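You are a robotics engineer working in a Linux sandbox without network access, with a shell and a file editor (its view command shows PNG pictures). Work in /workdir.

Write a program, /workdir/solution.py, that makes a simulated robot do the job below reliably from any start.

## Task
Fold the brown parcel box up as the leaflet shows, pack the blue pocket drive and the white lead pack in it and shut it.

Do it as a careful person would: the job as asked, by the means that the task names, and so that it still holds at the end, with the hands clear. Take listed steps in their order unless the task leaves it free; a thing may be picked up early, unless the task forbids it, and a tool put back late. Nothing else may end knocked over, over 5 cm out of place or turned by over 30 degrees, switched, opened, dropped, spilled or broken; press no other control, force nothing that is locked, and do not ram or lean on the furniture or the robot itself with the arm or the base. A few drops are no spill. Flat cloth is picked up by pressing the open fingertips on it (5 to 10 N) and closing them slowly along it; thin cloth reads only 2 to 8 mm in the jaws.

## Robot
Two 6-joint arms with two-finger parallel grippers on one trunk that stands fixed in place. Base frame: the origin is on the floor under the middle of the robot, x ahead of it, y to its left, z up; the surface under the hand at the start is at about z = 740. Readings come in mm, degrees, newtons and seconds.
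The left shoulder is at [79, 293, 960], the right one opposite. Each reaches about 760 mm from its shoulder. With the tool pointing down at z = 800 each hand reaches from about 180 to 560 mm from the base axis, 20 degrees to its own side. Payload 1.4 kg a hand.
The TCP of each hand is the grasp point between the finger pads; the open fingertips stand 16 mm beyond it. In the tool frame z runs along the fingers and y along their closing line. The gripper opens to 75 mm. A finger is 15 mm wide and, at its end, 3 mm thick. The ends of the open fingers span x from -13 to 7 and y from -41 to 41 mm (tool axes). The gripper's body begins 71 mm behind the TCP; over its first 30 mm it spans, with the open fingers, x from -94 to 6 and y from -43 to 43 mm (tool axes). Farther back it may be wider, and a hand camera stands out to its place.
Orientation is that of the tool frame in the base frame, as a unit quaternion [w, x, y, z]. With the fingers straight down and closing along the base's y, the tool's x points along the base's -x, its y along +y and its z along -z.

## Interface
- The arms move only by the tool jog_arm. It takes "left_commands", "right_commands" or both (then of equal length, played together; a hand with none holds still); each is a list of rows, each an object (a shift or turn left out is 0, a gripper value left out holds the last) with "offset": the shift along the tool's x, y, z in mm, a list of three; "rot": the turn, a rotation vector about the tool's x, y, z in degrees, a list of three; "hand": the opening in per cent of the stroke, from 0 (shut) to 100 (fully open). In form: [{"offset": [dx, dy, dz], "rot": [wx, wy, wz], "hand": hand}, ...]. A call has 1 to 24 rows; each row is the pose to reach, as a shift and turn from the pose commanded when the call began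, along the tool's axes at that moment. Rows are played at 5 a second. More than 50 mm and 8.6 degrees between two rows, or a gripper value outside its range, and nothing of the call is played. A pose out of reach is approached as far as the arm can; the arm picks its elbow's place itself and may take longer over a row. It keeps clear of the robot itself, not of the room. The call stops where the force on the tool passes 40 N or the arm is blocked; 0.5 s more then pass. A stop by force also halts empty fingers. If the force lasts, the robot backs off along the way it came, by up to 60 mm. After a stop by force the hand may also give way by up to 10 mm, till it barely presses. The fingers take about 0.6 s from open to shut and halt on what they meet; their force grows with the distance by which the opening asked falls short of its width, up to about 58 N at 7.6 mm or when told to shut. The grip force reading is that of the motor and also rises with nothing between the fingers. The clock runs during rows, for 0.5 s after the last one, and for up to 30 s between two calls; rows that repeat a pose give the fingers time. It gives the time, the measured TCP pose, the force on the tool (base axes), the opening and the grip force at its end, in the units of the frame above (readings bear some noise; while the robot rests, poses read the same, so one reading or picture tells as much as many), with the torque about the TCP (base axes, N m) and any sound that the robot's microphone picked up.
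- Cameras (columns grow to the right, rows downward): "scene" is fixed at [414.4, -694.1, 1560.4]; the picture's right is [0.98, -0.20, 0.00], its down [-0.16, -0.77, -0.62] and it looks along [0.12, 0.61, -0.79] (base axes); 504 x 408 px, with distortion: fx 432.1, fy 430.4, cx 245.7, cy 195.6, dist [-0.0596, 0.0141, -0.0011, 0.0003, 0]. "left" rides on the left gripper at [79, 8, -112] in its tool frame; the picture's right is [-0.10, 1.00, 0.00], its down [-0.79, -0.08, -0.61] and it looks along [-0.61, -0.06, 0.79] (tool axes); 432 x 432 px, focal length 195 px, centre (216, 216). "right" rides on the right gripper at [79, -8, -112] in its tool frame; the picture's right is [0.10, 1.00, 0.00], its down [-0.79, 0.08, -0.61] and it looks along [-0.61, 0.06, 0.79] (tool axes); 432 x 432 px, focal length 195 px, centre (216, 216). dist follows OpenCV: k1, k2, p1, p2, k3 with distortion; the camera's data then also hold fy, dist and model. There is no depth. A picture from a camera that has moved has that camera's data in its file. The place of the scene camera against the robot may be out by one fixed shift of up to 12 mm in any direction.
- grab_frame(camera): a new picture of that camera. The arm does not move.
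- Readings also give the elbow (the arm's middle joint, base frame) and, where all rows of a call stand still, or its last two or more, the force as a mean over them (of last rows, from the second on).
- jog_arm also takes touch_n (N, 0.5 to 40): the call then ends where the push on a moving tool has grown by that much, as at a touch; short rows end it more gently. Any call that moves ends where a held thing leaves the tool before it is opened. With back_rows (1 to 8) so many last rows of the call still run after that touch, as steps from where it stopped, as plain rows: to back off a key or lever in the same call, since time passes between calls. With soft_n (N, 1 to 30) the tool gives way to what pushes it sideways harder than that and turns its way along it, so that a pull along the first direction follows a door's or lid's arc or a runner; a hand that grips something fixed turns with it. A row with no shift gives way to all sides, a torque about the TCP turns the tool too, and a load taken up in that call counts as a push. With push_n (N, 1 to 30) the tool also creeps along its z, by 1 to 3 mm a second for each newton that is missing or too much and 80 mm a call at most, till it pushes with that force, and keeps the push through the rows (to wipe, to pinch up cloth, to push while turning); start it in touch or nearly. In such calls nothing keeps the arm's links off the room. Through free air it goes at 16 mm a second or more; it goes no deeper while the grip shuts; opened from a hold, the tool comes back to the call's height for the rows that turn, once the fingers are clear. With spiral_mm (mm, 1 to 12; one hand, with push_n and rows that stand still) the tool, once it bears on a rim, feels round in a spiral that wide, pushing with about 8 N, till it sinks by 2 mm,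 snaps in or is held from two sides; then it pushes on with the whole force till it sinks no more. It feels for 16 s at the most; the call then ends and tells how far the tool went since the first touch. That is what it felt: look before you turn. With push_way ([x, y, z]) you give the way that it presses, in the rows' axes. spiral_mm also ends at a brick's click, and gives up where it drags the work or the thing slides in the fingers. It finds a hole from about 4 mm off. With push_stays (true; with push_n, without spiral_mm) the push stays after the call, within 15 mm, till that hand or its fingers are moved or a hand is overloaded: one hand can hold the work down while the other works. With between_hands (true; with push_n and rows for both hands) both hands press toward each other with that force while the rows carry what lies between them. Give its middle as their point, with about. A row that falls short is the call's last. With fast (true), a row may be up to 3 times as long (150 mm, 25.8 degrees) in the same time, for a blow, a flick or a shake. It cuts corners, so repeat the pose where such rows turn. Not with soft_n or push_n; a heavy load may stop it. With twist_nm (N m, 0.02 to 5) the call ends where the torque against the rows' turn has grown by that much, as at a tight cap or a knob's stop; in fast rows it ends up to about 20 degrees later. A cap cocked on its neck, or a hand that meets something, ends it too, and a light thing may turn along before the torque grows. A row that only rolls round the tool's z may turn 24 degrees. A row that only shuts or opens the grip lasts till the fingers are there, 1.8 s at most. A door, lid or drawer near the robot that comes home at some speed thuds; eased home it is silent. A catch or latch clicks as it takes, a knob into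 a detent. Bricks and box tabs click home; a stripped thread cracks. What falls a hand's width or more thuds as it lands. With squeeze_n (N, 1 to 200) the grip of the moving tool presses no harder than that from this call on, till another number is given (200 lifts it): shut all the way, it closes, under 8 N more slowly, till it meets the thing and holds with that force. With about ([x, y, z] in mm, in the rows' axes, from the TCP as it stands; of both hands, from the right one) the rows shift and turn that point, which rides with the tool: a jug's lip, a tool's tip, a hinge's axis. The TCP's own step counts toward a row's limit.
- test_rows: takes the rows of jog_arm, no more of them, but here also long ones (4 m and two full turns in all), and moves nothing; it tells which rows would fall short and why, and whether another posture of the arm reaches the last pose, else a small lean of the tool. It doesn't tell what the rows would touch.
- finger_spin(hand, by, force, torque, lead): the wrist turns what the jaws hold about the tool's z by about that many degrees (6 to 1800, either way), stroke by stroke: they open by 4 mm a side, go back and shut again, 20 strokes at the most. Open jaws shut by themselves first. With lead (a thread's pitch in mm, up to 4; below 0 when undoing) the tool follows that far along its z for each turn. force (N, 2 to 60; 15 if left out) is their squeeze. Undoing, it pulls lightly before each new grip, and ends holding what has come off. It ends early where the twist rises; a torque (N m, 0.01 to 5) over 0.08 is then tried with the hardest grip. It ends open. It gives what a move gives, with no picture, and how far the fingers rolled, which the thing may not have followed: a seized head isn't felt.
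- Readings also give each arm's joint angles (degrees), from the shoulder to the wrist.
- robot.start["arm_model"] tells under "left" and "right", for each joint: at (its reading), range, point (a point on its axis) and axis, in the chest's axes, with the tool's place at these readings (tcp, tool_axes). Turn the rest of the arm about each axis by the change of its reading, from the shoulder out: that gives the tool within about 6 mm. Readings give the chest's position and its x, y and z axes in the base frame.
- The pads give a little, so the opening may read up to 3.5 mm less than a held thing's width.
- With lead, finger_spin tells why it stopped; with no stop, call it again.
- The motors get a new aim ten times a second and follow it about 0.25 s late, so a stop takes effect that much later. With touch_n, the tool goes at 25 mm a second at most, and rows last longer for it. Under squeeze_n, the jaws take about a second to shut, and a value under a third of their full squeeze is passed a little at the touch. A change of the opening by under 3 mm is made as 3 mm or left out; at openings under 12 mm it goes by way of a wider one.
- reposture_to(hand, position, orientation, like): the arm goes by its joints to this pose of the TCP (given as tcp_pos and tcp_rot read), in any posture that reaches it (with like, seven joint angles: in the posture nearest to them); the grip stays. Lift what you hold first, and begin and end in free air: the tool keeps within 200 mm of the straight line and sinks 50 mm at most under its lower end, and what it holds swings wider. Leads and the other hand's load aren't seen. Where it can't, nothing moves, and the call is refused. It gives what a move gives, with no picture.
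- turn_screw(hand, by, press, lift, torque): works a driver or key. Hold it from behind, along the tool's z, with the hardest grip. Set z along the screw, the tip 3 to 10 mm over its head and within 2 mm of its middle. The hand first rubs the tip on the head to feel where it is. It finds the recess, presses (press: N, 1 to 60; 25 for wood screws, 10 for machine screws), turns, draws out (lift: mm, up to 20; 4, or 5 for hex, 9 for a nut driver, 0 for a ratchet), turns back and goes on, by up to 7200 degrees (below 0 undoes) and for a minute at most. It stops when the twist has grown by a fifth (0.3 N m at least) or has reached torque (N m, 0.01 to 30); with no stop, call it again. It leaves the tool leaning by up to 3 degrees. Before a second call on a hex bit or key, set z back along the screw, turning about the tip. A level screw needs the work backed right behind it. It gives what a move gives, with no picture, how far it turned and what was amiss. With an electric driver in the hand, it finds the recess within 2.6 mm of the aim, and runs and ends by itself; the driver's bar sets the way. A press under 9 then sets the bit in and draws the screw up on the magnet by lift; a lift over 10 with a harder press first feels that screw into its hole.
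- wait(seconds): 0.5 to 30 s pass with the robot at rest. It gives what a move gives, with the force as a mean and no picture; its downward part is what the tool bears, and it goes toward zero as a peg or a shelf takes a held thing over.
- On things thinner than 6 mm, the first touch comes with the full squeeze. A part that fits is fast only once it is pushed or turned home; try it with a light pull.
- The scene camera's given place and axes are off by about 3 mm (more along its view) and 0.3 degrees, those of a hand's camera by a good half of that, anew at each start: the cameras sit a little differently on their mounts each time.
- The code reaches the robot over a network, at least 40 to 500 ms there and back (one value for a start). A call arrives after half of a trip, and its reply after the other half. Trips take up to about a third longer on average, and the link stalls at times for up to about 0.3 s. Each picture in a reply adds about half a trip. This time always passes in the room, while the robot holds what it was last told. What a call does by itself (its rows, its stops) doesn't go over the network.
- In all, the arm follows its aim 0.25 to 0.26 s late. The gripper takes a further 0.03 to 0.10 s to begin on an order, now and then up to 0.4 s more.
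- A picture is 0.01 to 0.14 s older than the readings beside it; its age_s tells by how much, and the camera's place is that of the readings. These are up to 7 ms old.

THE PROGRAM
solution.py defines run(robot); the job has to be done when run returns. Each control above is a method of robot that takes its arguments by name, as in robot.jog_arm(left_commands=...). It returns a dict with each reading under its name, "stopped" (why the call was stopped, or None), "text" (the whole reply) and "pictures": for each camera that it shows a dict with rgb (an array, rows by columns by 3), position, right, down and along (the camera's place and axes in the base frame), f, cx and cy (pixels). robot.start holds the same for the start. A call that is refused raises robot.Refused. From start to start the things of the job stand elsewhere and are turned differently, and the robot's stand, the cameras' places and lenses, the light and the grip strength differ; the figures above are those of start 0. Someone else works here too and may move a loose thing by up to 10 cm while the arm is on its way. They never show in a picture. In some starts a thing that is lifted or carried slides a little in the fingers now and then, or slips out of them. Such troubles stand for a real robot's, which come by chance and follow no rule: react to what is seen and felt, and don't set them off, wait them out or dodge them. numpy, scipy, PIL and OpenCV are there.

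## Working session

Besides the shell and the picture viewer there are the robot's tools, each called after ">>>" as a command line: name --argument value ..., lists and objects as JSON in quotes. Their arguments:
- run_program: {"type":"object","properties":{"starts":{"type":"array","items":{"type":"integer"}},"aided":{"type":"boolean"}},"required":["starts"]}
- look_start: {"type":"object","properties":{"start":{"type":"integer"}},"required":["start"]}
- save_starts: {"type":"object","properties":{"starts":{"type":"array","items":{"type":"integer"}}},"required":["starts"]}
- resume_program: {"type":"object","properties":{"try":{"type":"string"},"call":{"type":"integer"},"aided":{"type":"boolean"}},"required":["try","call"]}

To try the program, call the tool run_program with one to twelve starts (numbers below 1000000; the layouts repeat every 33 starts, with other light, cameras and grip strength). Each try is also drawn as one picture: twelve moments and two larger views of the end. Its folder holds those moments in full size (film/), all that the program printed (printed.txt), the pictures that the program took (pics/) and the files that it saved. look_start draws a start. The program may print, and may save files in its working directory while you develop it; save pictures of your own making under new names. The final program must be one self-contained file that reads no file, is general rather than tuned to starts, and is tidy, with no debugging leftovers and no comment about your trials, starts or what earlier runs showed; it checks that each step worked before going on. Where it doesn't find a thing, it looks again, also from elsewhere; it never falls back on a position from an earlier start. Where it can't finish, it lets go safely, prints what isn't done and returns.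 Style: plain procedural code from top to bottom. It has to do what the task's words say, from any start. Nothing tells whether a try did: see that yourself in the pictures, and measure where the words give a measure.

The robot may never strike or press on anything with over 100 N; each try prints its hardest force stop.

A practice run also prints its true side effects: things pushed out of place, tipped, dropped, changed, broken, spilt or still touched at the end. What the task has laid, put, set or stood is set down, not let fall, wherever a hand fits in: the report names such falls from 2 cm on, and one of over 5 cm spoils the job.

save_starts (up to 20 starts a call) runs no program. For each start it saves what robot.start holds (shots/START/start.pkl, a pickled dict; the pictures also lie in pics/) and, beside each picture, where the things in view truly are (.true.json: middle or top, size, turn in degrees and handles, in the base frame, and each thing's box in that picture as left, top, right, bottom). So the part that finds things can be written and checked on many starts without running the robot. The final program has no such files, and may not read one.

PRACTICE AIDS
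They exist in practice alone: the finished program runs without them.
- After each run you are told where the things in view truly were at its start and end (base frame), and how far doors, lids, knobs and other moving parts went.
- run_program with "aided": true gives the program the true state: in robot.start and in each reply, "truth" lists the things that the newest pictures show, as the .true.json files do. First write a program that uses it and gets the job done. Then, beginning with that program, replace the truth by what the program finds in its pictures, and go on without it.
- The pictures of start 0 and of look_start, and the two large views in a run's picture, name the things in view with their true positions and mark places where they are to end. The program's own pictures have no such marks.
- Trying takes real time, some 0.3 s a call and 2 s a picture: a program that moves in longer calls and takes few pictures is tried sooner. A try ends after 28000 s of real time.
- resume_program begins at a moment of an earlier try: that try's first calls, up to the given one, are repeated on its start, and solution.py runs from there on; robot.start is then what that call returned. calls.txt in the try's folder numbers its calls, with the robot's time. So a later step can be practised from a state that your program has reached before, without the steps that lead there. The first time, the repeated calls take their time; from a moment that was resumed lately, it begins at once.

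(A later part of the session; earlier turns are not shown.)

```bash
cd /workdir; cat f/f_place.py; cat f/h_items.py; cat f/z_run.py
```

```text
# ---------------------------------------------------------------- where the box has to lie

def spread_over(frames, points):
    return points @ frames[:, :3, :3].transpose(0, 2, 1) + frames[:, None, :3, 3]


def gap_to(item, points):
    """How far points in the room are from the item, seen from above."""
    return (np.abs(at(inv(pose_of(item)), points)[..., :2]) - item['half']).max(-1)


def swept_points(job):
    """Points of the box and of the hands during a job (hand: waypoints), in the box's frame."""
    points = [points_of(S['box'])]
    for path in job.values():
        for waypoint in path[::3] + path[-1:]:
            tips = [(0, s * (waypoint['jaws'] / 2 + 5), TIP) for s in MARK]
            points.append(at(waypoint['pose'], np.vstack([TOOL_CORNERS, tips])))
    return np.vstack(points)


def job_margins(places, job, items):
    """For each place of the box, the least margin of a job: in reach, in room, and in table under what is pressed."""
    box = S['box']
    B = on_table(places, box['flip'])
    points = swept_points(job)
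    spots = spread_over(B, points)
    pressed = [point['point'] for path in job.values() for point in path if point['push'][2] < -7]
    margins = [(charted('room', spots) + 0.3 * points[:, 2] - 6).min(1) / 3,
               (charted('footing', spread_over(B, np.array([NONE, 70 * Y]))).min(1) - 45) / 3]
    margins += [(gap_to(item, spots[:, points[:, 2] < 30]) - 8).min(1) / 3 for item in items if not item['floor']]
    if pressed:
        margins.append(charted('footing', spread_over(B, np.array(pressed))).min(1) / 3 - 2)
    for hand, path in job.items():
        poses = np.array([point['pose'] for point in path[::3] + path[-1:]]) @ np.diag([1, box['flip'], 1, 1])
        margins.append(reach_margin(hand, B[:, None] @ poses).min(1))
    if len(job) > 1:
        margins.append(15 - np.abs(wrapped(places[:, 2] - 90 - 90 * box['flip'])))
    return np.min(margins, 0)


def place_distance(places, place):
    return np.hypot(np.linalg.norm(places[:, :2] - place[:2], axis=1), 3 * wrapped(places[:, 2] - place[2]))


def square_places(swing):
    return lattice(range(300, 530, 8), range(-300, 110, 12), 90 + 90 * S['box']['flip'] + around(swing, 6))


def choose_home(jobs):
    """The place that best suits all the jobs for two hands; one that is clear of the items if there is such."""
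    places = square_places(6)
    places = places[np.abs(places[:, 1]) < 140]
    cost = 0.012 * place_distance(places, np.array([390, -80, 90 + 90 * S['box']['flip']]))
    for items in (S['items'], []):
        margins = np.array([job_margins(places, job, items) for job in jobs])
        best = (np.minimum(margins, 5).mean(0) + np.minimum(margins.min(0), 5) - cost).argmax()
        if margins[:, best].min() > 3:
            break
    S['home'] = places[best]


def drag(options, shift):
    """Presses with the best of the options (hand, waypoint in the room) and slides what lies under the fingers."""
    def worth(option):
        hand, start = option
        trailing = (at(start['pose'], WRIST_IN_TOOL) - start['point']) @ unit(shift)
        ends = [start, beside(start, shift), beside(start, 70 * Z)]
        return min(reach_margin(hand, np.array([end['pose'] for end in ends])).min(), 6, trailing + 25,
                   charted('footing', np.array([end['point'] for end in ends])).min() / 6)

    hand, start = max(options, key=worth)
    if worth((hand, start)) < 0:
        return None
    park(other(hand))
    rise(hand, free_height())
    travel(hand, beside(start, 70 * Z))
    follow_in_room({hand: [beside(start, z * Z) for z in (10, 2)]}, 20)
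    path = [beside(start, 2 * Z)] * 2 + [beside(start, shift + 2 * Z)]
    follow_in_room({hand: path}, 12, push_n=5, push_way=(start['pose'][:3, :3].T @ -Z).tolist())
    rise(hand, 70)
    return hand


def drag_blank(place):
    B, shift = pose_of(S['box']), np.array([*(place - S['box']['place'])[:2], 0])
    options = [(hand, touch(at(B, (x, y, CARD)), tool_axes(side * B[:3, 1], lean), jaws=OPEN))
               for lean in (0, 20) for x in (0, -35, 35) for y in (40, 0, 110, 190, -50)
               for hand in HANDS[::-1] for side in MARK]
    for share in (1, 0.7, 0.4):
        hand = drag(options, 1.3 * share * shift + 18 * unit(shift))
        if hand:
            S['box']['place'] = S['box']['place'] + share * shift
            return hand
    raise Failed('the blank cannot be reached')


def carry_box(place):
    """Pinches a raised side wall and slides the box by it as far toward the place as the arm reaches."""
    box, options = S['box'], []
    change = np.append((place - box['place'])[:2], wrapped(place[2] - box['place'][2]))
    for share, lean, y, s, out, h in lattice((1, 0.7, 0.4), (0, 20), (0, -25, 25), (1, -1), (1, -1), (1, 0)):
        angle = box['angles']['side' + MARK[s]]
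        if angle > 40:
            pinch = touch((s * HALF_X, y, 27), tool_axes(out * Y, lean))
            over = beside(pinch, (30 * s * cos(angle), 0, 0), 38)
            poses = on_table(box['place'] + np.outer(np.linspace(0, share, 8), change), box['flip'])
            path = [moved(B, beside(pinch, 2 * Z)) for B in poses]
            ends = [[moved(B, beside(over, z * Z)) for z in (60, 0)] for B in poses[[0, -1]]]
            margin = reach_margin(HANDS[int(h)], np.array([point['pose'] for point in path + ends[0] + ends[1]])).min()
            options.append((min(margin, 4) + 3 * share, margin, HANDS[int(h)], share, path, ends))
    _, margin, hand, share, path, ends = max(options, key=lambda option: option[0])
    if margin < 0:
        raise Failed('the box cannot be reached')
    park(other(hand))
    rise(hand, free_height())
    travel(hand, beside(ends[0][0], Z * (free_height() - 100)))
    follow_in_room({hand: ends[0]}, 25)
    follow_in_room({hand: [beside(path[0], -2 * Z)]}, 10, 2, squeeze_n=200)
    follow_in_room({hand: path + [beside(path[-1], -2 * Z)]}, 20)
    box['place'] = box['place'] + share * change
    follow_in_room({hand: [beside(path[-1], -2 * Z, 8), ends[1][1], ends[1][1], ends[1][0]]}, 25)
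    return hand


def ready_for(jobs, spare=1.5):
    """Moves the box, if need be, to where one of these jobs can be done, and gives that job's number."""
    box = S['box']
    for moves in range(6):
        here = [job_margins(box['place'][None], job, S['items'])[0] for job in jobs]
        if max(here) >= spare:
            break
        walls = max(box['angles']['side+'], box['angles']['side-']) > 40
        places = square_places(42) if walls else lattice(range(290, 530, 8), range(-340, 110, 12), box['place'][2:])
        margins = np.max([job_margins(places, job, S['items']) for job in jobs], 0)
        cost = 0.012 * place_distance(places, S['home']) + 0.006 * place_distance(places, box['place'])
        best = (np.minimum(margins, spare + 4.5) + 2 * np.minimum(margins, spare + 1) - cost).argmax()
        if margins[best] < max(here) + 1 or moves == 5 or moves and place_distance(places, box['place'])[best] < 9:
            break
        hand = carry_box(places[best]) if walls else drag_blank(places[best])
        look_at_box({hand: 90 * outward(hand)[1]})
    if max(here) < -3:
        raise Failed('there is no place where the hands reach the box')
    return int(np.minimum(here, spare + 0.5).argmax())


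def outward(hand):
    """The way from the box to that hand's side of it, in the box's frame."""
    return Y if hand == S['back hand'] else -Y
# ---------------------------------------------------------------- the items

def grip_on(item, side, lean):
    """The waypoint that takes the item across its width, in the item's frame."""
    return touch((0, 4 * side, item['floor'] + 5 + lean / 10), tool_axes(side * Y, lean), jaws=2 * item['half'][0] + 16)


def choose_grip(item):
    """The best margin of reach, with the hand, the camera's side and the lean that give it."""
    box, options = at(pose_of(S['box']), points_of(S['box'])), []
    for lean in (20, 28, 10):
        for hand in HANDS:
            for side in MARK:
                grip = moved(pose_of(item), grip_on(item, side, lean))
                poses = np.array([beside(grip, z * Z)['pose'] for z in (0, 80)])
                room = np.linalg.norm(spread_over(poses, TOOL_CORNERS)[..., None, :] - box, axis=-1).min() - 30
                options.append((min(reach_margin(hand, poses).min(), max(room / 3, 2.5), 5), hand, side, lean))
    return max(options, key=lambda option: option[0])


def follow_item(item, view):
    """Updates the item's place from the view, if it fits; the item may lie on the table or on the card."""
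    view = dict(view, table=view['table'] + view['card'])
    for reach in (16, 120):
        trial = dict(item)
        search_place([view], trial, reach, reach / 2)
        if fit_outline([view], trial, (8, 4, 3))[0] > 0.75:
            item['place'] = trial['place']
            return True
    return False


def look_at_item(item):
    hand = min(HANDS, key=lambda hand: np.linalg.norm(arm_base(hand)[:2] - item['place'][:2]) - 100 * SIDE[hand])
    park(other(hand))
    view = view_from(hand, pose_of(item)[:3, 3] + 20 * SIDE[hand] * Y, SIDE[hand] * Y, free_height())
    if not follow_item(item, view):
        find_item(item)


def pull_nearer(item):
    """Lays a fingertip on an item that no grip reaches and draws it toward the left arm."""
    top = pose_of(item)[:3, 3] + item['thick'] * Z
    way = unit(np.array([330, 230, top[2]]) - top)
    back = unit((arm_base('left') - top) * (1, 1, 0))
    options = [('left', touch(top, turn(np.cross(Z, back), tilt) @ tool_axes(turn(Z, swing) @ back)))
               for tilt in (30, 40, 50, 60) for swing in (90, -90)]
    for distance in (min(130, np.linalg.norm(top[:2] - (330, 230))), 90, 60, 40):
        path = at(pose_of(item), points_of(item))[:, None] + np.outer(np.linspace(0, distance, 6), way)
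        if all(gap_to(rest, path).min() > 5 for rest in S['items'] if rest is not item) and drag(options, distance * way):
            item['place'] = item['place'] + 0.9 * distance * way
            return look_at_item(item)
    raise Failed(f"the {item['name']} cannot be reached")


def within_reach(item):
    for _ in range(4):
        if choose_grip(item)[0] > 2:
            break
        look_at_item(item)
        if choose_grip(item)[0] <= 2:
            pull_nearer(item)
    return choose_grip(item)[1:]


def take(item, hand, side, lean):
    """Comes over the item, looks where it lies now, and takes it."""
    grip = grip_on(item, side, lean)
    park(other(hand))
    for _ in range(3):
        aim = pose_of(item)
        over = moved(aim, beside(grip, 80 * Z, OPEN))
        rise(hand, free_height())
        travel(hand, above(hand, over, free_height()))
        follow_in_room({hand: [over]})
        if not follow_item(item, shoot(hand)):
            find_item(item)
            raise Failed(f"the {item['name']} lay elsewhere")
        if apart(aim, pose_of(item))[0] < 15:
            break
    grip = moved(pose_of(item), grip)
    if reach_margin(hand, grip['pose']) < 0:
        raise Failed(f"the {item['name']} lay out of that grip's reach")
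    follow_in_room({hand: [beside(grip, z * Z) for z in (60, 35, 35, 15, 4, 0)]}, 30)
    follow_in_room({hand: [dict(grip, jaws=0)] * 6}, squeeze_n=25)
    if not -6 < S['reply'][hand + '_finger_gap'] - 2 * item['half'][0] < 3:
        raise Failed(f"the {item['name']} is not rightly in the fingers")


def item_way(item, hand, grip, goal):
    """Waypoints that carry the gripped item to just over the goal, level, and no higher than what it passes needs."""
    start = pose_of(item)
    spin = bearing(*(goal[:3, :3] @ start[:3, :3].T)[1::-1, 0])
    shares = np.linspace(0, 1, int(np.linalg.norm(goal[:2, 3] - start[:2, 3]) / 20) + 6)
    ways = [[frame(np.append((start + t * (goal - start))[:2, 3], TABLE), turn(Z, t * angle) @ start[:3, :3]) for t in shares]
            for angle in (spin, spin - 360 * np.sign(spin))]
    way = max(ways, key=lambda way: reach_margin(hand, np.array([frame(60 * Z) @ T @ grip['pose'] for T in way])).min())
    own = np.vstack([points_of(item) * (1, 1, 0), at(grip['pose'], TOOL_CORNERS) - 20 * Z])
    others = np.vstack([at(pose_of(thing), points_of(thing)) + thing['thick'] / 2 * Z
                        for thing in [S['box']] + S['items'] if thing is not item])
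    heights = []
    for T in way:
        offsets = others - at(T, own)[:, None]
        heights.append(max([18.0, *(offsets[np.linalg.norm(offsets[..., :2], axis=-1) < 35, 2] + 12)]))
    heights = [max(heights[max(k - 1, 0):k + 2]) for k in range(len(way))]
    return [moved(frame(z * Z) @ T, dict(grip, jaws=0, push=1.5 * Z)) for T, z in zip(way, heights)]


def move_item(item, hand, side, lean, goal):
    """Takes the item and sets it down with its underside's middle at the goal (a frame in the room)."""
    take(item, hand, side, lean)
    grip = grip_on(item, side, lean)
    way = item_way(item, hand, grip, goal)
    end = moved(goal @ frame(-item['floor'] * Z), dict(grip, jaws=0))
    height = way[-1]['point'][2] - end['point'][2]
    S['carrying'] = True
    follow_in_room({hand: way + [beside(end, height * Z)]}, 25)
    if S['reply'][hand + '_finger_gap'] < item['thick'] / 2:
        forget_trail(hand)
        raise Failed(f"the {item['name']} slipped out of the fingers")
    follow_in_room({hand: [beside(end, 8 * Z), beside(end, 3 * Z), end, dict(end, push=-2 * Z)]}, 15)
    S['carrying'] = False
    jaws = 2 * item['half'][0] + 7
    follow_in_room({hand: [beside(end, z * Z, jaws) for z in (0, 0, 0, 0, 15, 30, 85)]})
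    item['place'] = np.array([*goal[:2, 3], bearing(goal[1, 0], goal[0, 0])])


def set_aside(item, zone):
    """Moves an item that lies in the zone of the work (points in the room) to the nearest free spot outside it."""
    def done():
        return gap_to(item, zone).min() > 14

    def act():
        hand, side, lean = within_reach(item)
        if done():
            return
        places = lattice(range(230, 600, 15), range(60, 440, 15), range(0, 360, 15))
        frames, grip = on_table(places), grip_on(item, side, lean)
        spots = spread_over(frames, points_of(item) * (1.4, 1.1, 0))
        margins = [reach_margin(hand, frame(z * Z) @ frames @ grip['pose']) for z in (0, 80)]
        margins += [charted('footing', spots).min(1) / 2]
        margins += [(gap_to(rest, spots).min(1) - 15) / 3 for rest in S['items'] if rest is not item]
        busy = np.vstack([zone, at(pose_of(S['box']), points_of(S['box']))])
        margins.append([((np.abs(at(inv(T), busy)[:, :2]) - item['half']).max(1).min() - 20) / 3 for T in frames])
        best = (np.minimum(np.min(margins, 0), 7) - 0.004 * place_distance(places, item['place'])).argmax()
        move_item(item, hand, side, lean, frames[best])

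    until(f"Setting the {item['name']} aside", done, act, 4)


def berth(item, s):
    """Where the item is let down in the box: along that side wall, tipped so that the finger clears the wall."""
    return frame((s * (62 - item['half'][0]), 4, CARD + item['half'][0] * sin(8)), turn(Y, -8 * s))


def packed(item):
    corners = at(inv(pose_of(S['box'])) @ pose_of(item), item['points'])
    return np.abs(corners[:, 0]).max() < 73 and -62 < corners[:, 1].min() and corners[:, 1].max() < 72


def pack_item(item, s):
    box, tried = S['box'], []

    def done():
        if tried:
            hand = tried[-1]
            view = view_of_box(hand, 40 * outward(hand)[1])
            follow_box([view], {}, 16)
            if not follow_item(item, view):
                find_item(item)
            item['floor'] = CARD * (np.abs(at(inv(pose_of(box)), pose_of(item)[:3, 3])[:2]).max() < HALF_Y)
        return packed(item)

    def act():
        hand, side, lean = within_reach(item)
        inside = berth(item, s) @ frame(R=turn(Z, 0 if side * outward(hand)[1] > 0 else 180))
        end = moved(inside, grip_on(item, side, lean))
        ready_for([{hand: [beside(end, 70 * Z), end]}])
        tried.append(hand)
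        move_item(item, hand, side, lean, pose_of(box) @ inside @ np.diag([box['flip'], 1, 1, 1]))
        item['floor'] = CARD

    until(f"Packing the {item['name']}", done, act, 5)
# ---------------------------------------------------------------- the job

def begin(robot):
    cameras = {name: new_view(picture)['pose'] for name, picture in robot.start['pictures'].items()}
    poses = {hand: read_pose(robot.start, hand) for hand in HANDS}
    S.clear()
    S.update(robot=robot, reply=robot.start, command=poses, jaws={hand: OPEN for hand in HANDS},
             fit={hand: ARM_MEAN for hand in HANDS}, camera={hand: inv(poses[hand]) @ cameras[hand] for hand in HANDS},
             box=new_box(), views=[], trail=[], adrift=set(), clicks=0, stops=0, carrying=False, calibrated=False,
             items=[new_item('lead pack', 'white', 100, 50, 20), new_item('pocket drive', 'blue', 98, 54, 17)])
    S['camera']['scene'] = cameras['scene']


def look_around():
    until('Calibrating the arms', lambda: S['calibrated'], calibrate, 3)
    survey()
    S['box']['flip'] = 1.0 if cos(S['box']['place'][2]) < 0 else -1.0
    S['front hand'], S['back hand'] = HANDS[::int(S['box']['flip'])]


def clear_the_table():
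    jobs = [ear_needs(end, s) for end in MARK for s in MARK] + [front_needs()]
    choose_home(jobs)
    zone = np.vstack([swept_points(job) for job in jobs])
    zone = at(on_table(S['home'], S['box']['flip']), zone[zone[:, 2] < 30])
    for item in sorted(S['items'], key=lambda item: item['place'][0]):
        set_aside(item, zone)


def fold_sides():
    fold_alone('side-', 81.5, 14)
    fold_alone('side+', 81.5, 14)


def fold_ears():
    for end in (-1, 1):
        for s in (1, -1):
            fold_ear(end, s)


def fold_flap_and_wings():
    fold_alone('flap', 44, 10)
    fold_alone('wing+', 88.5, 14)
    fold_alone('wing-', 88.5, 14)


def pack_items():
    for item, s in zip(S['items'], (-1, 1)):
        pack_item(item, s)


STEPS = [look_around, clear_the_table, fold_sides, fold_ears, fold_front, fold_flap_and_wings, raise_back, pack_items,
         shut_lid]


def run(robot):
    begin(robot)
    for k, step in enumerate(STEPS):
        try:
            step()
        except Failed as trouble:
            print(f'Stopped: {trouble}. Not done:', ', '.join(left.__name__.replace('_', ' ') for left in STEPS[k:]))
            break
    else:
        print('The box is folded, packed and shut.')
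    for hand in HANDS:
        with suppress(Failed):
            park(hand)
```

```bash
cd /workdir; cat f/b_things.py; cat f/c_vision.py; cat f/x_dev.py; cat mk.py; cat mock.py; cat tr.py
```

```text
# ---------------------------------------------------------------- the things

# The blank in its own frame: x across, y from the front wall to the lid, z up from the table.
CARD, HALF_X, HALF_Y, WALL, EAR_Y = 3.0, 84.0, 81.6, 49.0, 78.3
STRIP, INNER, LID, FLAP, WING_X, WING = 6.7, 46.7, 152.9, 40.0, 79.4, 40.6
MARK = {1: '+', -1: '-'}


def both_halves(half):
    return half + [(-x, y) for x, y in half[::-1]]


def blank_panels():
    """name: (parent, point on the crease, crease axis, outline), parents first."""
    panels = {
        'base': (None, None, None, both_halves([(84, -81.6), (84, 81.6)])),
        'front': ('base', (0, -81.6), -X, both_halves([(84, -130.6), (84, -81.6)])),
        'top': ('front', (0, -130.6), -X, both_halves([(81, -137.3), (81, -130.6)])),
        'inner': ('top', (0, -137.3), -X, both_halves([(28.3, -184), (31.3, -187), (60.8, -187), (63.8, -184),
                                                       (78.1, -184), (81, -137.3)])),
        'back': ('base', (0, 81.6), X, both_halves([(84, 81.6), (84, 130.6)])),
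        'lid': ('back', (0, 130.6), X, both_halves([(79.4, 130.6), (79.4, 283.5)])),
        'flap': ('lid', (0, 283.5), X, both_halves([(75, 283.5), (62, 323.5)])),
    }
    for s, mark in MARK.items():
        shapes = {
            'side': ('base', (84, 0), -s * Y, [(84, -78.3), (133, -78.3), (133, 78.3), (84, 78.3)]),
            'front ear': ('side' + mark, (0, -78.3), -X, [(87.4, -137.8), (120.5, -137.8), (131.1, -119.8),
                                                          (131.1, -78.3), (87.4, -78.3)]),
            'back ear': ('side' + mark, (0, 78.3), X, [(87.4, 78.3), (131.1, 78.3), (131.1, 115.3), (120.8, 134.5),
                                                       (87.4, 134.5)]),
            'wing': ('lid', (79.4, 0), -s * Y, [(79.4, 137), (92, 141.6), (103.3, 152.7), (120, 179.5), (120, 261),
                                                (79.4, 277)]),
        }
        for name, (parent, point, axis, outline) in shapes.items():
            panels[name + mark] = (parent, (s * point[0], point[1]), axis, [(s * x, y) for x, y in outline[::s]])
    return panels


def new_thing(name, colour, thick, panels, holes=()):
    """A thing made of flat panels, with points along their edges and a chart of them at 2 pixels a mm."""
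    owner, points, normals = [], [], []
    chart = np.full((1400, 1400), 255, np.uint8)
    outlines = [(k, k, panel[3]) for k, panel in enumerate(panels.values())] + [(0, 255, hole) for hole in holes]
    for k, ink, outline in outlines:
        corners = np.array([(x, y, 0.0) for x, y in outline])
        cv2.fillPoly(chart, [np.round(corners[:, :2] * 2 + 700).astype(np.int32)], ink)
        for a, b in zip(corners, np.roll(corners, -1, 0)):
            n = int(np.linalg.norm(b - a) / 4 + 0.3)
            owner += [k] * n
            points += [a + (b - a) * (i + 0.5) / n for i in range(n)]
            normals += [np.cross(unit(b - a), Z)] * n
    return dict(name=name, colour=colour, thick=thick, panels=panels, chart=chart, owner=np.array(owner),
                points=np.array(points), normals=np.array(normals), place=None, flip=1.0, floor=0.0,
                angles={part: 0.0 for part in list(panels)[1:]})


def new_box():
    slots = [[(s * x, y) for x, y in [(28.4, -78.2), (28.4, -72.5), (63.6, -72.5), (63.6, -78.2)][::s]] for s in MARK]
    return new_thing('box', 'card', CARD, blank_panels(), slots)


def new_item(name, colour, length, width, height):
    outline = both_halves([(width / 2, -length / 2), (width / 2, length / 2)])
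    return dict(new_thing(name, colour, height, {'body': (None, None, None, outline)}), half=np.array([width, length]) / 2)


def pose_of(thing):
    return on_table(thing['place'], thing['flip'])


def panel_frames(thing, angles):
    """The frames of the panels' mid-planes in the thing's frame, for crease angles in degrees (0 is flat)."""
    frames = {}
    for name, (parent, point, axis, _) in thing['panels'].items():
        if parent is None:
            frames[name] = frame(Z * (thing['floor'] + thing['thick'] / 2))
        else:
            R, p = turn(axis, angles[name]), np.array([*point, 0.0])
            frames[name] = frames[parent] @ frame(p - R @ p, R)
    return np.array(list(frames.values()))


def placed(frames, owner, points):
    return dot(frames[owner, :3, :3], points[:, None]) + frames[owner, :3, 3]


def points_of(thing):
    """Points all over the thing as it is folded now, in its own frame."""
    points = placed(panel_frames(thing, thing['angles']), thing['owner'], thing['points'])
    return np.vstack([points[::5]] + [points[thing['owner'] == k].mean(0) for k in range(len(thing['panels']))])


def cast(thing, frames, eye, rays, panels):
    """Depth and number of the first face of these panels that each ray meets; -1 where it meets none."""
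    depth, face = np.full(len(rays), np.inf), np.full(len(rays), -1)
    for k in panels:
        start, way = at(inv(frames[k]), eye), rays @ frames[k, :3, :3]
        for level in (-thing['thick'] / 2, thing['thick'] / 2):
            t = (level - start[2]) / (way[:, 2] + 1e-9)
            cell = np.clip((start[:2] + t[:, None] * way[:, :2]) * 2 + 700.5, 0, 1399).astype(int)
            met = (t > 0) & (t < depth) & (thing['chart'][cell[:, 1], cell[:, 0]] == k)
            depth[met], face[met] = t[met], k
    return depth, face
# ---------------------------------------------------------------- seeing

def new_view(picture):
    """A picture with its camera's pose and a mask for each colour, told apart from the table's own hue."""
    rgb = picture['rgb'].astype(np.float32)
    light = np.log(cv2.GaussianBlur(rgb, (0, 0), 0.7) + 4)
    red, blue, bright = light[..., 0] - light[..., 1], light[..., 2] - light[..., 1], light[..., 1]
    top = (red < -0.25) & (np.abs(blue) < 0.25) & (bright > 4)
    usual = [np.median(part[top]) for part in (red, blue, bright)] if top.sum() > 500 else (-0.36, 0.0, 4.8)
    red, blue, bright = red - usual[0], blue - usual[1], bright - usual[2]
    white = (np.abs(red - 0.33) < 0.17) & (np.abs(blue) < 0.18) & (bright > 0.15)
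    green = (blue < -0.17) & (red < 0.3) & (bright > -0.3)
    drive = ((blue > 0.22) & (red < 0.35) & (bright > -1.5)).astype(np.uint8)
    for patch in cv2.findContours(drive, cv2.RETR_EXTERNAL, cv2.CHAIN_APPROX_SIMPLE)[0]:
        cv2.fillConvexPoly(drive, cv2.convexHull(patch), 1)
    shade = np.clip(-bright, 0.2, 1.2)
    brown = (red > 0.42) & (blue < -0.14) & (red - blue > 0.64) & (bright > -1.35)
    orange = (red > 0.6 + 0.16 * shade) | (blue < -0.4 - 0.35 * shade)
    masks = dict(table=(np.abs(red) < 0.16) & (np.abs(blue) < 0.16) & (bright > -1.1),
                 card=brown & ~orange, floor=brown & (red > 0.8),
                 blue=drive, white=(white | green) & (drive == 0))
    u, _, vt = np.linalg.svd(np.column_stack([picture['right'], picture['down'], picture['along']]))
    lens = {key: picture[key] for key in ('f', 'fy', 'cx', 'cy', 'dist') if key in picture}
    return dict(lens, rgb=rgb, bright=bright, pose=frame(picture['position'], u @ vt),
                **{name: mask.astype(np.float32) for name, mask in masks.items()})


def pixels(view, points):
    """Pixel places of points given in the camera's frame."""
    depth = np.maximum(points[..., 2], 1.0)
    x, y = points[..., 0] / depth, points[..., 1] / depth
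    if 'dist' in view:
        k1, k2, p1, p2, k3 = view['dist']
        r = np.minimum(x * x + y * y, 1.5)
        g = 1 + k1 * r + k2 * r**2 + k3 * r**3
        x, y = x * g + 2 * p1 * x * y + p2 * (r + 2 * x * x), y * g + p1 * (r + 2 * y * y) + 2 * p2 * x * y
    return np.stack([view['f'] * x + view['cx'], view.get('fy', view['f']) * y + view['cy']], -1)


def sample(image, uv):
    """The image's values at rows of pixel places; 0 outside it."""
    if uv.size == 0:
        return np.zeros(uv.shape[:-1] + image.shape[2:], np.float32)
    uv = np.clip(uv, -9, 9999).astype(np.float32)
    return cv2.remap(image, uv[..., 0], uv[..., 1], cv2.INTER_LINEAR, borderMode=cv2.BORDER_CONSTANT)


CELL = 4.0
CORNER = np.array([60.0, -840.0])
CELLS = (220, 360)


def top_view(views, colour, height=0.0):
    """Which cells of the table show that colour in one of the views."""
    cells = CORNER + CELL * lattice(range(CELLS[0]), range(CELLS[1]))
    points = np.column_stack([cells, np.full(len(cells), TABLE + height)]).reshape(*CELLS, 3)
    return np.max([sample(view[colour], pixels(view, at(inv(view['pose']), points))) for view in views], 0)


def find_anywhere(views, thing):
    """The place where the flat thing's shape best matches its colour, seen from above, and how well (to 1)."""
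    own, table = top_view(views, thing['colour'], thing['thick']), top_view(views, 'table', thing['thick'])
    offsets = lattice(*[around(360 if thing['angles'] else 80, CELL)] * 2)
    size, best = int(np.sqrt(len(offsets))), (-np.inf, None)
    for heading in range(0, 360 if thing['angles'] else 180, 5):
        cell = np.clip(offsets @ turn(Z, heading)[:2, :2] * 2 + 700, 0, 1399).astype(int)
        shape = (thing['chart'][cell[:, 1], cell[:, 0]] < 255).astype(np.float32).reshape(size, size)
        ring = cv2.dilate(shape, np.ones((9, 9))) - shape
        shape, ring = shape / shape.sum(), ring / ring.sum()
        score = (cv2.filter2D(own, -1, shape - ring, borderType=cv2.BORDER_CONSTANT)
                 + cv2.filter2D(table, -1, ring - shape, borderType=cv2.BORDER_CONSTANT)) / 2
        peak = np.unravel_index(score.argmax(), CELLS)
        if score[peak] > best[0]:
            best = (score[peak], np.array([*(CORNER + CELL * np.array(peak)), heading]))
    return best[1], best[0]


def outline_in(view, thing, V, frames):
    """The edge points with nothing of the thing behind them: which, where on their panels, pixels and normals."""
    def seen(points):
        return pixels(view, at(V, placed(frames, thing['owner'], points)))

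    points, normals = thing['points'], thing['normals']
    middle = seen(points)
    across = unit((seen(points + np.cross(Z, normals)) - middle)[:, ::-1] * (1, -1))
    across *= np.sign(dot(seen(points + normals) - middle, across))[:, None]
    points = points + np.outer(np.sign(dot(seen(points + Z) - middle, across)), Z) * thing['thick'] / 2
    uv, ahead = seen(points), at(V, placed(frames, thing['owner'], points))
    beside = ahead + np.pad(across, ((0, 0), (0, 1))) * ahead[:, 2:] * 2.5 / view['f']
    clear = cast(thing, frames, inv(V)[:3, 3], beside @ V[:3, :3], range(len(frames)))[1] < 0
    keep = clear & (ahead[:, 2] > 20) & (uv > 6).all(1) & (uv < np.array(view['bright'].shape[::-1]) - 7).all(1)
    return np.nonzero(keep)[0], points[keep], uv[keep], across[keep]


def edges_near(view, colour, uv, across, reach):
    """How many pixels off each point that colour gives way to the background, and whether it does at all."""
    steps = np.arange(-reach - 3, reach + 3.01, 0.5)
    line = uv[:, None] + steps[:, None] * across[:, None]
    own, rgb = sample(view[colour], line), sample(view['rgb'], line)
    beyond = 1 - own if colour == 'card' and reach < 6 else sample(view['table'], line)
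    inside = np.maximum(own[:, :-12], own[:, 2:-10])
    outside = np.maximum(beyond[:, 12:], beyond[:, 10:-2])
    hue = rgb - rgb.mean(-1, keepdims=True)
    change = np.linalg.norm(hue[:, 4:-8] - hue[:, 8:-4], axis=-1)
    score = change * (inside > 0.6) * (outside > 0.6) * (1 - 0.5 * np.abs(steps[6:-6]) / reach)
    best, rows = score.argmax(1), np.arange(len(uv))
    window = hue[rows[:, None], best[:, None] + np.arange(13)]
    first, last = window[:, :3].mean(1, keepdims=True), window[:, -3:].mean(1, keepdims=True)
    share = np.clip(dot(window - last, first - last) / (dot(first - last, first - last) + 1e-6), 0, 1)
    return steps[best] + (share.sum(1) - 0.5) / 2, score[rows, best] > 3


def search_place(views, thing, reach, swing):
    """Shifts the thing to where its outline best parts its colour from the table's, in ever finer steps."""
    frames = panel_frames(thing, thing['angles'])
    while reach > 4:
        step = max(reach / 8, 2.0)
        shifts = lattice(around(reach, step), around(reach, step), around(swing, max(swing / 6, 0.7)))
        poses = on_table(thing['place'] + shifts, thing['flip'])
        score = -np.linalg.norm(shifts * (1, 1, 3), axis=1) / reach
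        for view in views:
            which = outline_in(view, thing, inv(view['pose']) @ pose_of(thing), frames)[0][::2]
            V = inv(view['pose']) @ poses
            for side in (1, -1):
                points = thing['points'][which] + side * (step + 1) * thing['normals'][which]
                ahead = placed(frames, thing['owner'][which], points) @ V[:, :3, :3].transpose(0, 2, 1) + V[:, None, :3, 3]
                score += side * sample(view['table'] + view['floor'] - view[thing['colour']], pixels(view, ahead)).sum(1)
        thing['place'] = thing['place'] + shifts[score.argmax()]
        reach, swing = reach / 5, swing / 4


def search_crease(views, box, name, low, high):
    """Sets a crease to the angle that best explains where card is seen and how its faces are shaded."""
    names = list(box['panels'])
    moving = [names.index(name)]
    moving += [k for k in range(len(names)) if box['panels'][names[k]][0] == name]
    moving += [k for k in range(len(names)) if box['panels'][names[k]][0] in [names[m] for m in moving[1:]]]
    angles, step = np.linspace(low, high, min(21, int(high - low) + 2), retstep=True)
    choices = [panel_frames(box, {**box['angles'], name: angle}) for angle in angles]
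    cost = 0.01 * (angles - box['angles'][name])**2
    for view in views:
        row, column = np.nonzero((view['card'] + view['table'] + view['floor'])[::2, ::2])
        card, bright = view['card'][::2, ::2][row, column] > 0, view['bright'][::2, ::2][row, column]
        C = inv(pose_of(box)) @ view['pose']
        rays = np.column_stack([2 * column - view['cx'], 2 * row - view['cy'], 0 * row + view['f']]) @ C[:3, :3].T
        near = np.max([cast(box, frames, C[:3, 3], rays, moving)[1] for frames in choices[::2]], 0) >= 0
        rays, card, bright = rays[near], card[near], bright[near]
        behind, fixed = cast(box, choices[0], C[:3, 3], rays, set(range(len(names))) - set(moving))
        for i, frames in enumerate(choices):
            depth, face = cast(box, frames, C[:3, 3], rays, moving)
            face = np.where(depth < behind, face, fixed) + 1
            shade = np.bincount(face, bright * card) / (np.bincount(face, card) + 1e-6)
            unlike = np.minimum(((bright - shade[face]) / 0.4)**2, 0.7)
            cost[i] += np.where(card == (face > 0), unlike * card, 1.0).sum()
    box['angles'][name] = angles[cost.argmin()]
    if step > 1.5:
        search_crease(views, box, name, box['angles'][name] - step, box['angles'][name] + step)


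def fit_outline(views, thing, reaches, loose=None, place_spread=20.0, camera_spread=(0.12, 0.6)):
    """Fits the thing's place, the loose creases (name: spread) and the cameras' errors to the edges in the views.

    Gives the share of the outline that lies where it should, the thing's pose in each camera, and the slopes."""
    names = list(loose or {})
    n = 3 + len(names)
    spread = np.concatenate([np.array([1, 1, 0.4]) * place_spread, [loose[name] for name in names],
                             np.tile(np.repeat(camera_spread, 3), len(views))])
    place, angles = thing['place'], thing['angles']

    def state(x):
        x = x * spread
        B = on_table(place + x[:3], thing['flip'])
        bent = {**angles, **{name: angles[name] + change for name, change in zip(names, x[3:n])}}
        cameras = [frame(e[3:], turn(e[:3])) @ inv(view['pose']) @ B for view, e in zip(views, x[n:].reshape(-1, 6))]
        return place + x[:3], bent, panel_frames(thing, bent), cameras

    def misfit(x):
        _, _, frames, cameras = state(x)
        errors = [dot(pixels(view, at(V, placed(frames, owner, points))) - found, across)
                  for view, V, (owner, points, found, across) in zip(views, cameras, matches)]
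        errors = np.concatenate(errors) / soft
        return np.concatenate([np.sign(errors) * np.sqrt(np.log1p(errors**2)) * soft, x * 0.7])

    x = np.zeros(len(spread))
    for reach in reaches:
        _, _, frames, cameras = state(x)
        matches, soft, right, wrong = [], max(reach / 5, 0.7), 0, 0
        for view, V in zip(views, cameras):
            which, points, uv, across = outline_in(view, thing, V, frames)
            off, found = edges_near(view, thing['colour'], uv, across, reach)
            matches.append((thing['owner'][which][found], points[found], (uv + off[:, None] * across)[found], across[found]))
            beside = uv[:, None] + np.array([[-3.0], [3.0]]) * across[:, None]
            astray = (sample(view['table'], beside)[:, 0] > 0.5) | (sample(view[thing['colour']], beside)[:, 1] > 0.5)
            right, wrong = right + (found & (np.abs(off) < 2)).sum(), wrong + (astray & ~found).sum()
        result = least_squares(misfit, x, max_nfev=5)
        x = result.x
    thing['place'], thing['angles'], _, cameras = state(x)
    return right / (right + wrong + 5), cameras, result.jac / spread
# ---- dev hooks (not part of the final program)
import sys,pickle,time,zlib,base64,traceback,os
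np.set_printoptions(suppress=True,linewidth=220,precision=1)
_f=open('out.txt','w');_p=print
def print(*a): _p(*a,file=_f,flush=True)
SHORT={'right side':'side+','left side':'side-','right front ear':'front ear+','left front ear':'front ear-','right back ear':'back ear+','left back ear':'back ear-','front wall':'front','wall top':'top','inner wall':'inner','back wall':'back','lid':'lid','lid flap':'flap','right lid wing':'wing+','left lid wing':'wing-'}
D=dict(looks=[],n=0,calls=[],shots=[],A={},P={},off=np.zeros(3))
def _truth(r):
    for t in r.get('truth') or []:
        if 'now' in t:
            n=SHORT.get(t['name'][17:],t['name'])
            D['A'][n]=t['now']
        elif 'centre' in t: D['P'][t['name']]=np.array([*t['centre'][:2],t['yaw'],t['centre'][2]-740,t.get('tilt',0)])
def TA():
    sw=str.maketrans('+-','-+') if S['box']['flip']<0 else {}
    return {k.translate(sw):v for k,v in D['A'].items()}
def ab(n): return n.replace('front ear','fe').replace('back ear','be').replace('side','s').replace('wing','w').replace('front','F').replace('inner','I').replace('top','T').replace('back','B').replace('lid','L').replace('flap','fl')
def state_line(only=None): return ' '.join(f'{ab(k)}{v:.0f}' if k[-1] not in '+-' else f'{ab(k)}:{v:.0f}' for k,v in sorted(TA().items()) if abs(v)>1.5 and (only is None or only(k)))
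_call=call
def call(name,**a):
    r=_call(name,**a);D['n']+=1;_truth(r)
    if name=='grab_frame':
        D['shots'].append(dict(n=D['n'],cam=a['camera'],pic=r['pictures'][a['camera']],A=TA(),P=dict(D['P']),fit=dict(S['fit']),camera=dict(S['camera']),place=S['box']['place'],angles=dict(S['box']['angles']),flip=S['box']['flip']))
    else:
        fr=sys._getframe(1);who=[]
        while fr:
            if fr.f_code.co_name not in('play','follow','follow_in_room','until','<lambda>','run','<listcomp>','<dictcomp>','_run','w'): who.append(fr.f_code.co_name+':'+str(fr.f_lineno))
            if fr.f_code.co_name=='run': break
            fr=fr.f_back
        B=pose_of(S['box']) if S['box']['place'] is not None else np.eye(4);tips={}
        for h in HANDS:
            if h+'_commands' in a: tips[h]=(at(inv(B),hand_now(h)['point']),B[:3,:3].T@r[h+'_contact_force'],r[h+'_finger_gap'],r[h+'_grasp_force'])
        odd=[l[:200] for l in r['text'].split('\n') if 'reach' in l or 'stopped' in l or 'heard' in l]
        D['calls'].append(dict(n=D['n'],t=r['time_s'],who=who[:3],tips=tips,A=TA(),P=dict(D['P']),odd=odd,place=S['box']['place']))
        if odd: print('  !!',D['n'],who[:2],odd)
    return r
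def perr(thing,name,half=False):
    if name not in D['P']: return ''
    e=thing['place']-D['P'][name][:3]
    e[2]=wrapped(2*(e[2]-90))/2 if half else wrapped(e[2])
    return e
_shoot=shoot
def shoot(c):
    v=_shoot(c);v['n']=D['n'];return v
_follow_box=follow_box
def follow_box(views,creases,reach):
    b=S['box'];D['looks'].append(dict(n=[v['n'] for v in views],creases=dict(creases),reach=reach,place=b['place'],angles=dict(b['angles']),flip=b['flip'],off=D['off'],A=TA(),P=dict(D['P'])))
    ok=_follow_box(views,creases,reach);A=TA()
    print(D['n'],'t%.0f'%S['reply']['time_s'],'look' if ok else 'LOOK FAILED',b['place'].round().astype(int),'err',perr(b,'brown parcel box')-D['off'] if A else '',' '.join(f"{ab(k)}={b['angles'][k]:.0f}({A.get(k,0):.0f})" for k in creases))
    return ok
_fit_arms=fit_arms
def fit_arms(s,r):
    D['mis']=_fit_arms(s,r);D['sight']=s;return D['mis']
_calibrate=calibrate
def calibrate():
    try: _calibrate()
    finally:
        if D['P']: D['off']=perr(S['box'],'brown parcel box')
        print('calibrated t',S['reply']['time_s'],'off',D['off'],'n',''.join(o['hand'][0] for o in D.get('sight',[])),'mis',D.get('mis',np.zeros(1)).round())
def save_state(k):
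    st={key:v for key,v in S.items() if key not in('robot','reply','views','trail')}
    pickle.dump(dict(S=st,k=k,n=D['n'],off=D['off'],t=S['reply']['time_s']),open(f'state{k}.pkl','wb'))
def run(robot):
    RESUME,AT=min(RESUMES,key=lambda r:abs(r[0]-robot.start['time_s']))[1:] if RESUMES else (None,None)
    if RESUME: robot.start=robot.wait(seconds=.5);S.update(robot=robot,reply=robot.start,views=[])
    else: begin(robot)
    _truth(robot.start);k0=0;t0=time.time()
    try:
        if RESUME:
            R=pickle.loads(zlib.decompress(base64.b64decode(RESUME)));S.update(R['S']);S.setdefault('adrift',set());S.setdefault('stops',0);S['trail']=[];k0=R['k'];D['n']=R['n']+1;D['off']=R['off']
            if AT:
                D['n']=AT[0]+1;S['box']['place']=np.array(AT[1][:3])+D['off'];S['box']['angles'].update({k:v for k,v in AT[2].items() if k in S['box']['angles']});S['box']['place'][2]=S['box']['place'][2]%360 if S['box']['flip']>0 else S['box']['place'][2]
                S['command']={h:read_pose(robot.start,h) for h in HANDS};S['jaws']={h:min(robot.start[h+'_finger_gap'],75) for h in HANDS}
                if AT[3] is not None: k0=AT[3]
        for k,step in enumerate(STEPS):
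            if k<k0: continue
            if k>=STOP: break
            save_state(k);print('==',k,step.__name__,'call',D['n'],'t',S['reply']['time_s'],state_line());step()
        else: k+=1;[park(h) for h in HANDS]
        save_state(k);print('END t',S['reply']['time_s'],state_line(),{n[:5]:p for n,p in D['P'].items()})
    except Exception:
        e=sys.exc_info()[1];print('FAILED',e if isinstance(e,Failed) else traceback.format_exc()[-900:],state_line())
    print('real',round(time.time()-t0))
    pickle.dump(D['shots'],open('shots.pkl','wb'));pickle.dump(D['calls'],open('calls.pkl','wb'));pickle.dump(D['looks'],open('looks.pkl','wb'))
# mk.py [final] [stop=K] [res=RUNDIR:K[:CALL[:STEP]],...] [extra=NAME]: build solution.py from f/
import sys,glob,pickle,zlib,base64,py_compile,re
a=dict(x.split('=') if '=' in x else (x,1) for x in sys.argv[1:])
parts=[p for p in sorted(glob.glob('/workdir/f/*.py')) if '/x_' not in p]
s='\n\n\n'.join(open(p).read().rstrip() for p in parts)+'\n'
if 'final' not in a:
    RS=[]
    for spec in a['res'].split(',') if 'res' in a else []:
        d,k,*more=spec.split(':');d=(glob.glob(f'/workdir/runs/{d}') or glob.glob(f'/workdir/runs/{d}*'))[0]
        raw=open(f'{d}/state{k}.pkl','rb').read();st=pickle.loads(raw);AT=None;t=st['t'];n=st['n']
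        if more:
            n=int(more[0]);c=[c for c in pickle.load(open(d+'/calls.pkl','rb')) if c['n']<=n][-1];t=c['t']
            AT=(n,c['P']['brown parcel box'].tolist(),{k:float(v) for k,v in c['A'].items()},int(more[1]) if more[1:] else None)
        print('resume',d.split('/')[-1],'call',n,'t',t,[l for l in open(d+'/calls.txt') if l.startswith(f"{n} ")])
        RS.append((t,base64.b64encode(zlib.compress(raw)).decode(),AT))
    s+='\n\n'+open('/workdir/f/x_dev.py').read()+f"\nSTOP={a.get('stop',99)}\nRESUMES={RS!r}\n"
    if 'extra' in a: s+=open(f"/workdir/f/x_{a['extra']}.py").read()
open('/workdir/solution.py','w').write(s);py_compile.compile('/workdir/solution.py',doraise=True)
# mock.py STATEFILE... : runs the plan from state1 with no physics and no vision; lists reach trouble
import sys,glob,pickle,os,time
for f in sorted(glob.glob('/workdir/f/*.py')):
    if '/x_' not in f: exec(compile(open(f).read(),f,'exec'))
np.set_printoptions(suppress=True,linewidth=200,precision=0)
V=os.environ.get('V')
class Robot:
    class Refused(Exception): pass
    def __init__(s): s.T=dict(S['command']);s.t=0;s.gap={h:75 for h in HANDS};s.n=0
    def reply(s):
        r=dict(stopped=None,text='',time_s=s.t)
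        for h,T in s.T.items():
            x,y,z,w=Rotation.from_matrix(T[:3,:3]).as_quat();r[h+'_tcp_pos']=T[:3,3];r[h+'_tcp_rot']=[w,x,y,z];r[h+'_finger_gap']=s.gap[h] or 50;r[h+'_joint angles']=[0]*7;r[h+'_contact_force']=np.zeros(3);r[h+'_grasp_force']=0
        return r
    def reposture_to(s,**k): s.t+=1;return s.reply()
    def jog_arm(s,**k):
        for h in HANDS:
            rows=k.get(h+'_commands')
            if not rows: continue
            assert len(rows)<=24;A=s.T[h];prev=A
            for r in rows:
                T=A@frame(r['offset'],turn(r['rot']));d,a=apart(prev,T);assert d<=50 and a<=8.6,(d,a);prev=T
            s.T[h]=prev;s.gap[h]=rows[-1]['hand']*.75;n=len(rows)
        s.t+=n*.2+.8;s.n+=1;return s.reply()
def who():
    fr=sys._getframe(2);w=[]
    while fr and len(w)<3:
        if fr.f_code.co_name not in('play','follow','follow_in_room','until','<lambda>','<listcomp>','<dictcomp>','go_to'): w.append(fr.f_code.co_name+':'+str(fr.f_lineno))
        fr=fr.f_back
    return '<'.join(w)
_cf=command_for;bad={}
def command_for(h,w):
    m=reach_margin(h,w['pose'])
    if m<-.5: k=h[0]+':'+who();bad[k]=min(bad.get(k,0),round(float(m)))
    return _cf(h,w)
def shoot(c): S['robot'].t+=.5;S['pics']=S.get('pics',0)+1;return {}
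def follow_box(v,c,r):
    a=S['box']['angles']
    if 'front' in c and a['front']<5: a['front']+=3 if a['front']<2 else 31
    if a['front']==48: a.update(front=90,top=90,inner=90);S['clicks']=2
    return True
def follow_item(i,v): return True
_take=take
def take(i,h,*a):
    try: _take(i,h,*a)
    except Failed as e:
        if 'rightly' not in str(e): raise
    i['thick0']=i['thick']
def wrap(n):
    f=globals()[n]
    def w(*a):
        r=f(*a);log.append(f"{n[:5]}{(a[0]['place'] if isinstance(a[0],dict) else S['box']['place']).round().astype(int)}");return r
    globals()[n]=w
for n in('carry_box','drag_blank','move_item','pull_nearer'): wrap(n)
_rf=ready_for
def ready_for(jobs,spare=1.5):
    k=_rf(jobs,spare);m=job_margins(S['box']['place'][None],jobs[k],S['items'])[0]
    if m<spare: log.append(f'!m{m:.0f}')
    return k
files={}
for d in sorted(glob.glob('/workdir/runs/*/state1.pkl')): files[int(d.split('start')[1].split('/')[0])]=d
for i in ([int(a) for a in sys.argv[1:]] or sorted(k for k in files if k<33)):
    S.clear();S.update(pickle.load(open(files[i],'rb'))['S']);S['adrift']=set();S['stops']=0;S['trail']=[];S['robot']=Robot();S['reply']=S['robot'].reply();log=[];bad.clear();t0=time.time()
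    S['box']={**new_box(),'place':S['box']['place']}
    S['items']=[{**new_item(*a),'place':it['place']} for it,a in zip(S['items'],(('lead pack','white',100,50,20),('pocket drive','blue',98,54,17)))]
    S['box']['flip']=1.0 if cos(S['box']['place'][2])<0 else -1.0;S['front hand'],S['back hand']=HANDS[::int(S['box']['flip'])]
    try:
        for k,step in enumerate(STEPS[1:]):
            log.append(f'|{k+1}');step()
            if k==0: log.append(f"home{S['home'].astype(int)}")
    except Failed as e: log.append('FAILED '+str(e))
    print(i,re.sub(' +',' ',' '.join(log)).replace('[ ','['),bad or '','t',round(S['robot'].t),'pics',S['pics'],'cpu',round(time.time()-t0))
import json,pickle,numpy as np
def truth(i):
    T={}
    for c in ('scene','left','right'):
        for t in json.load(open(f'shots/{i}/pics/000_{c}.true.json'))['things']: T.setdefault(t['name'],t)
    return T
def start(i): return pickle.load(open(f'shots/{i}/start.pkl','rb'))
if __name__=='__main__':
  names=set()
  for i in range(33):
    T=truth(i);s=start(i);names|=set(T)
    b=T['brown parcel box'];d=T.get('blue pocket drive',{});w=T.get('white lead pack',{})
    print(i,b['centre'],b['size'],b['yaw'],T.get('brown parcel box inside',{}).get('size'),'|',d.get('centre'),d.get('size'),d.get('yaw'),'|',w.get('centre'),w.get('size'),w.get('yaw'),'|',s['chest position'],np.round(s['pictures']['scene']['position']),s['pictures']['scene']['f'])
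  print(names)
```

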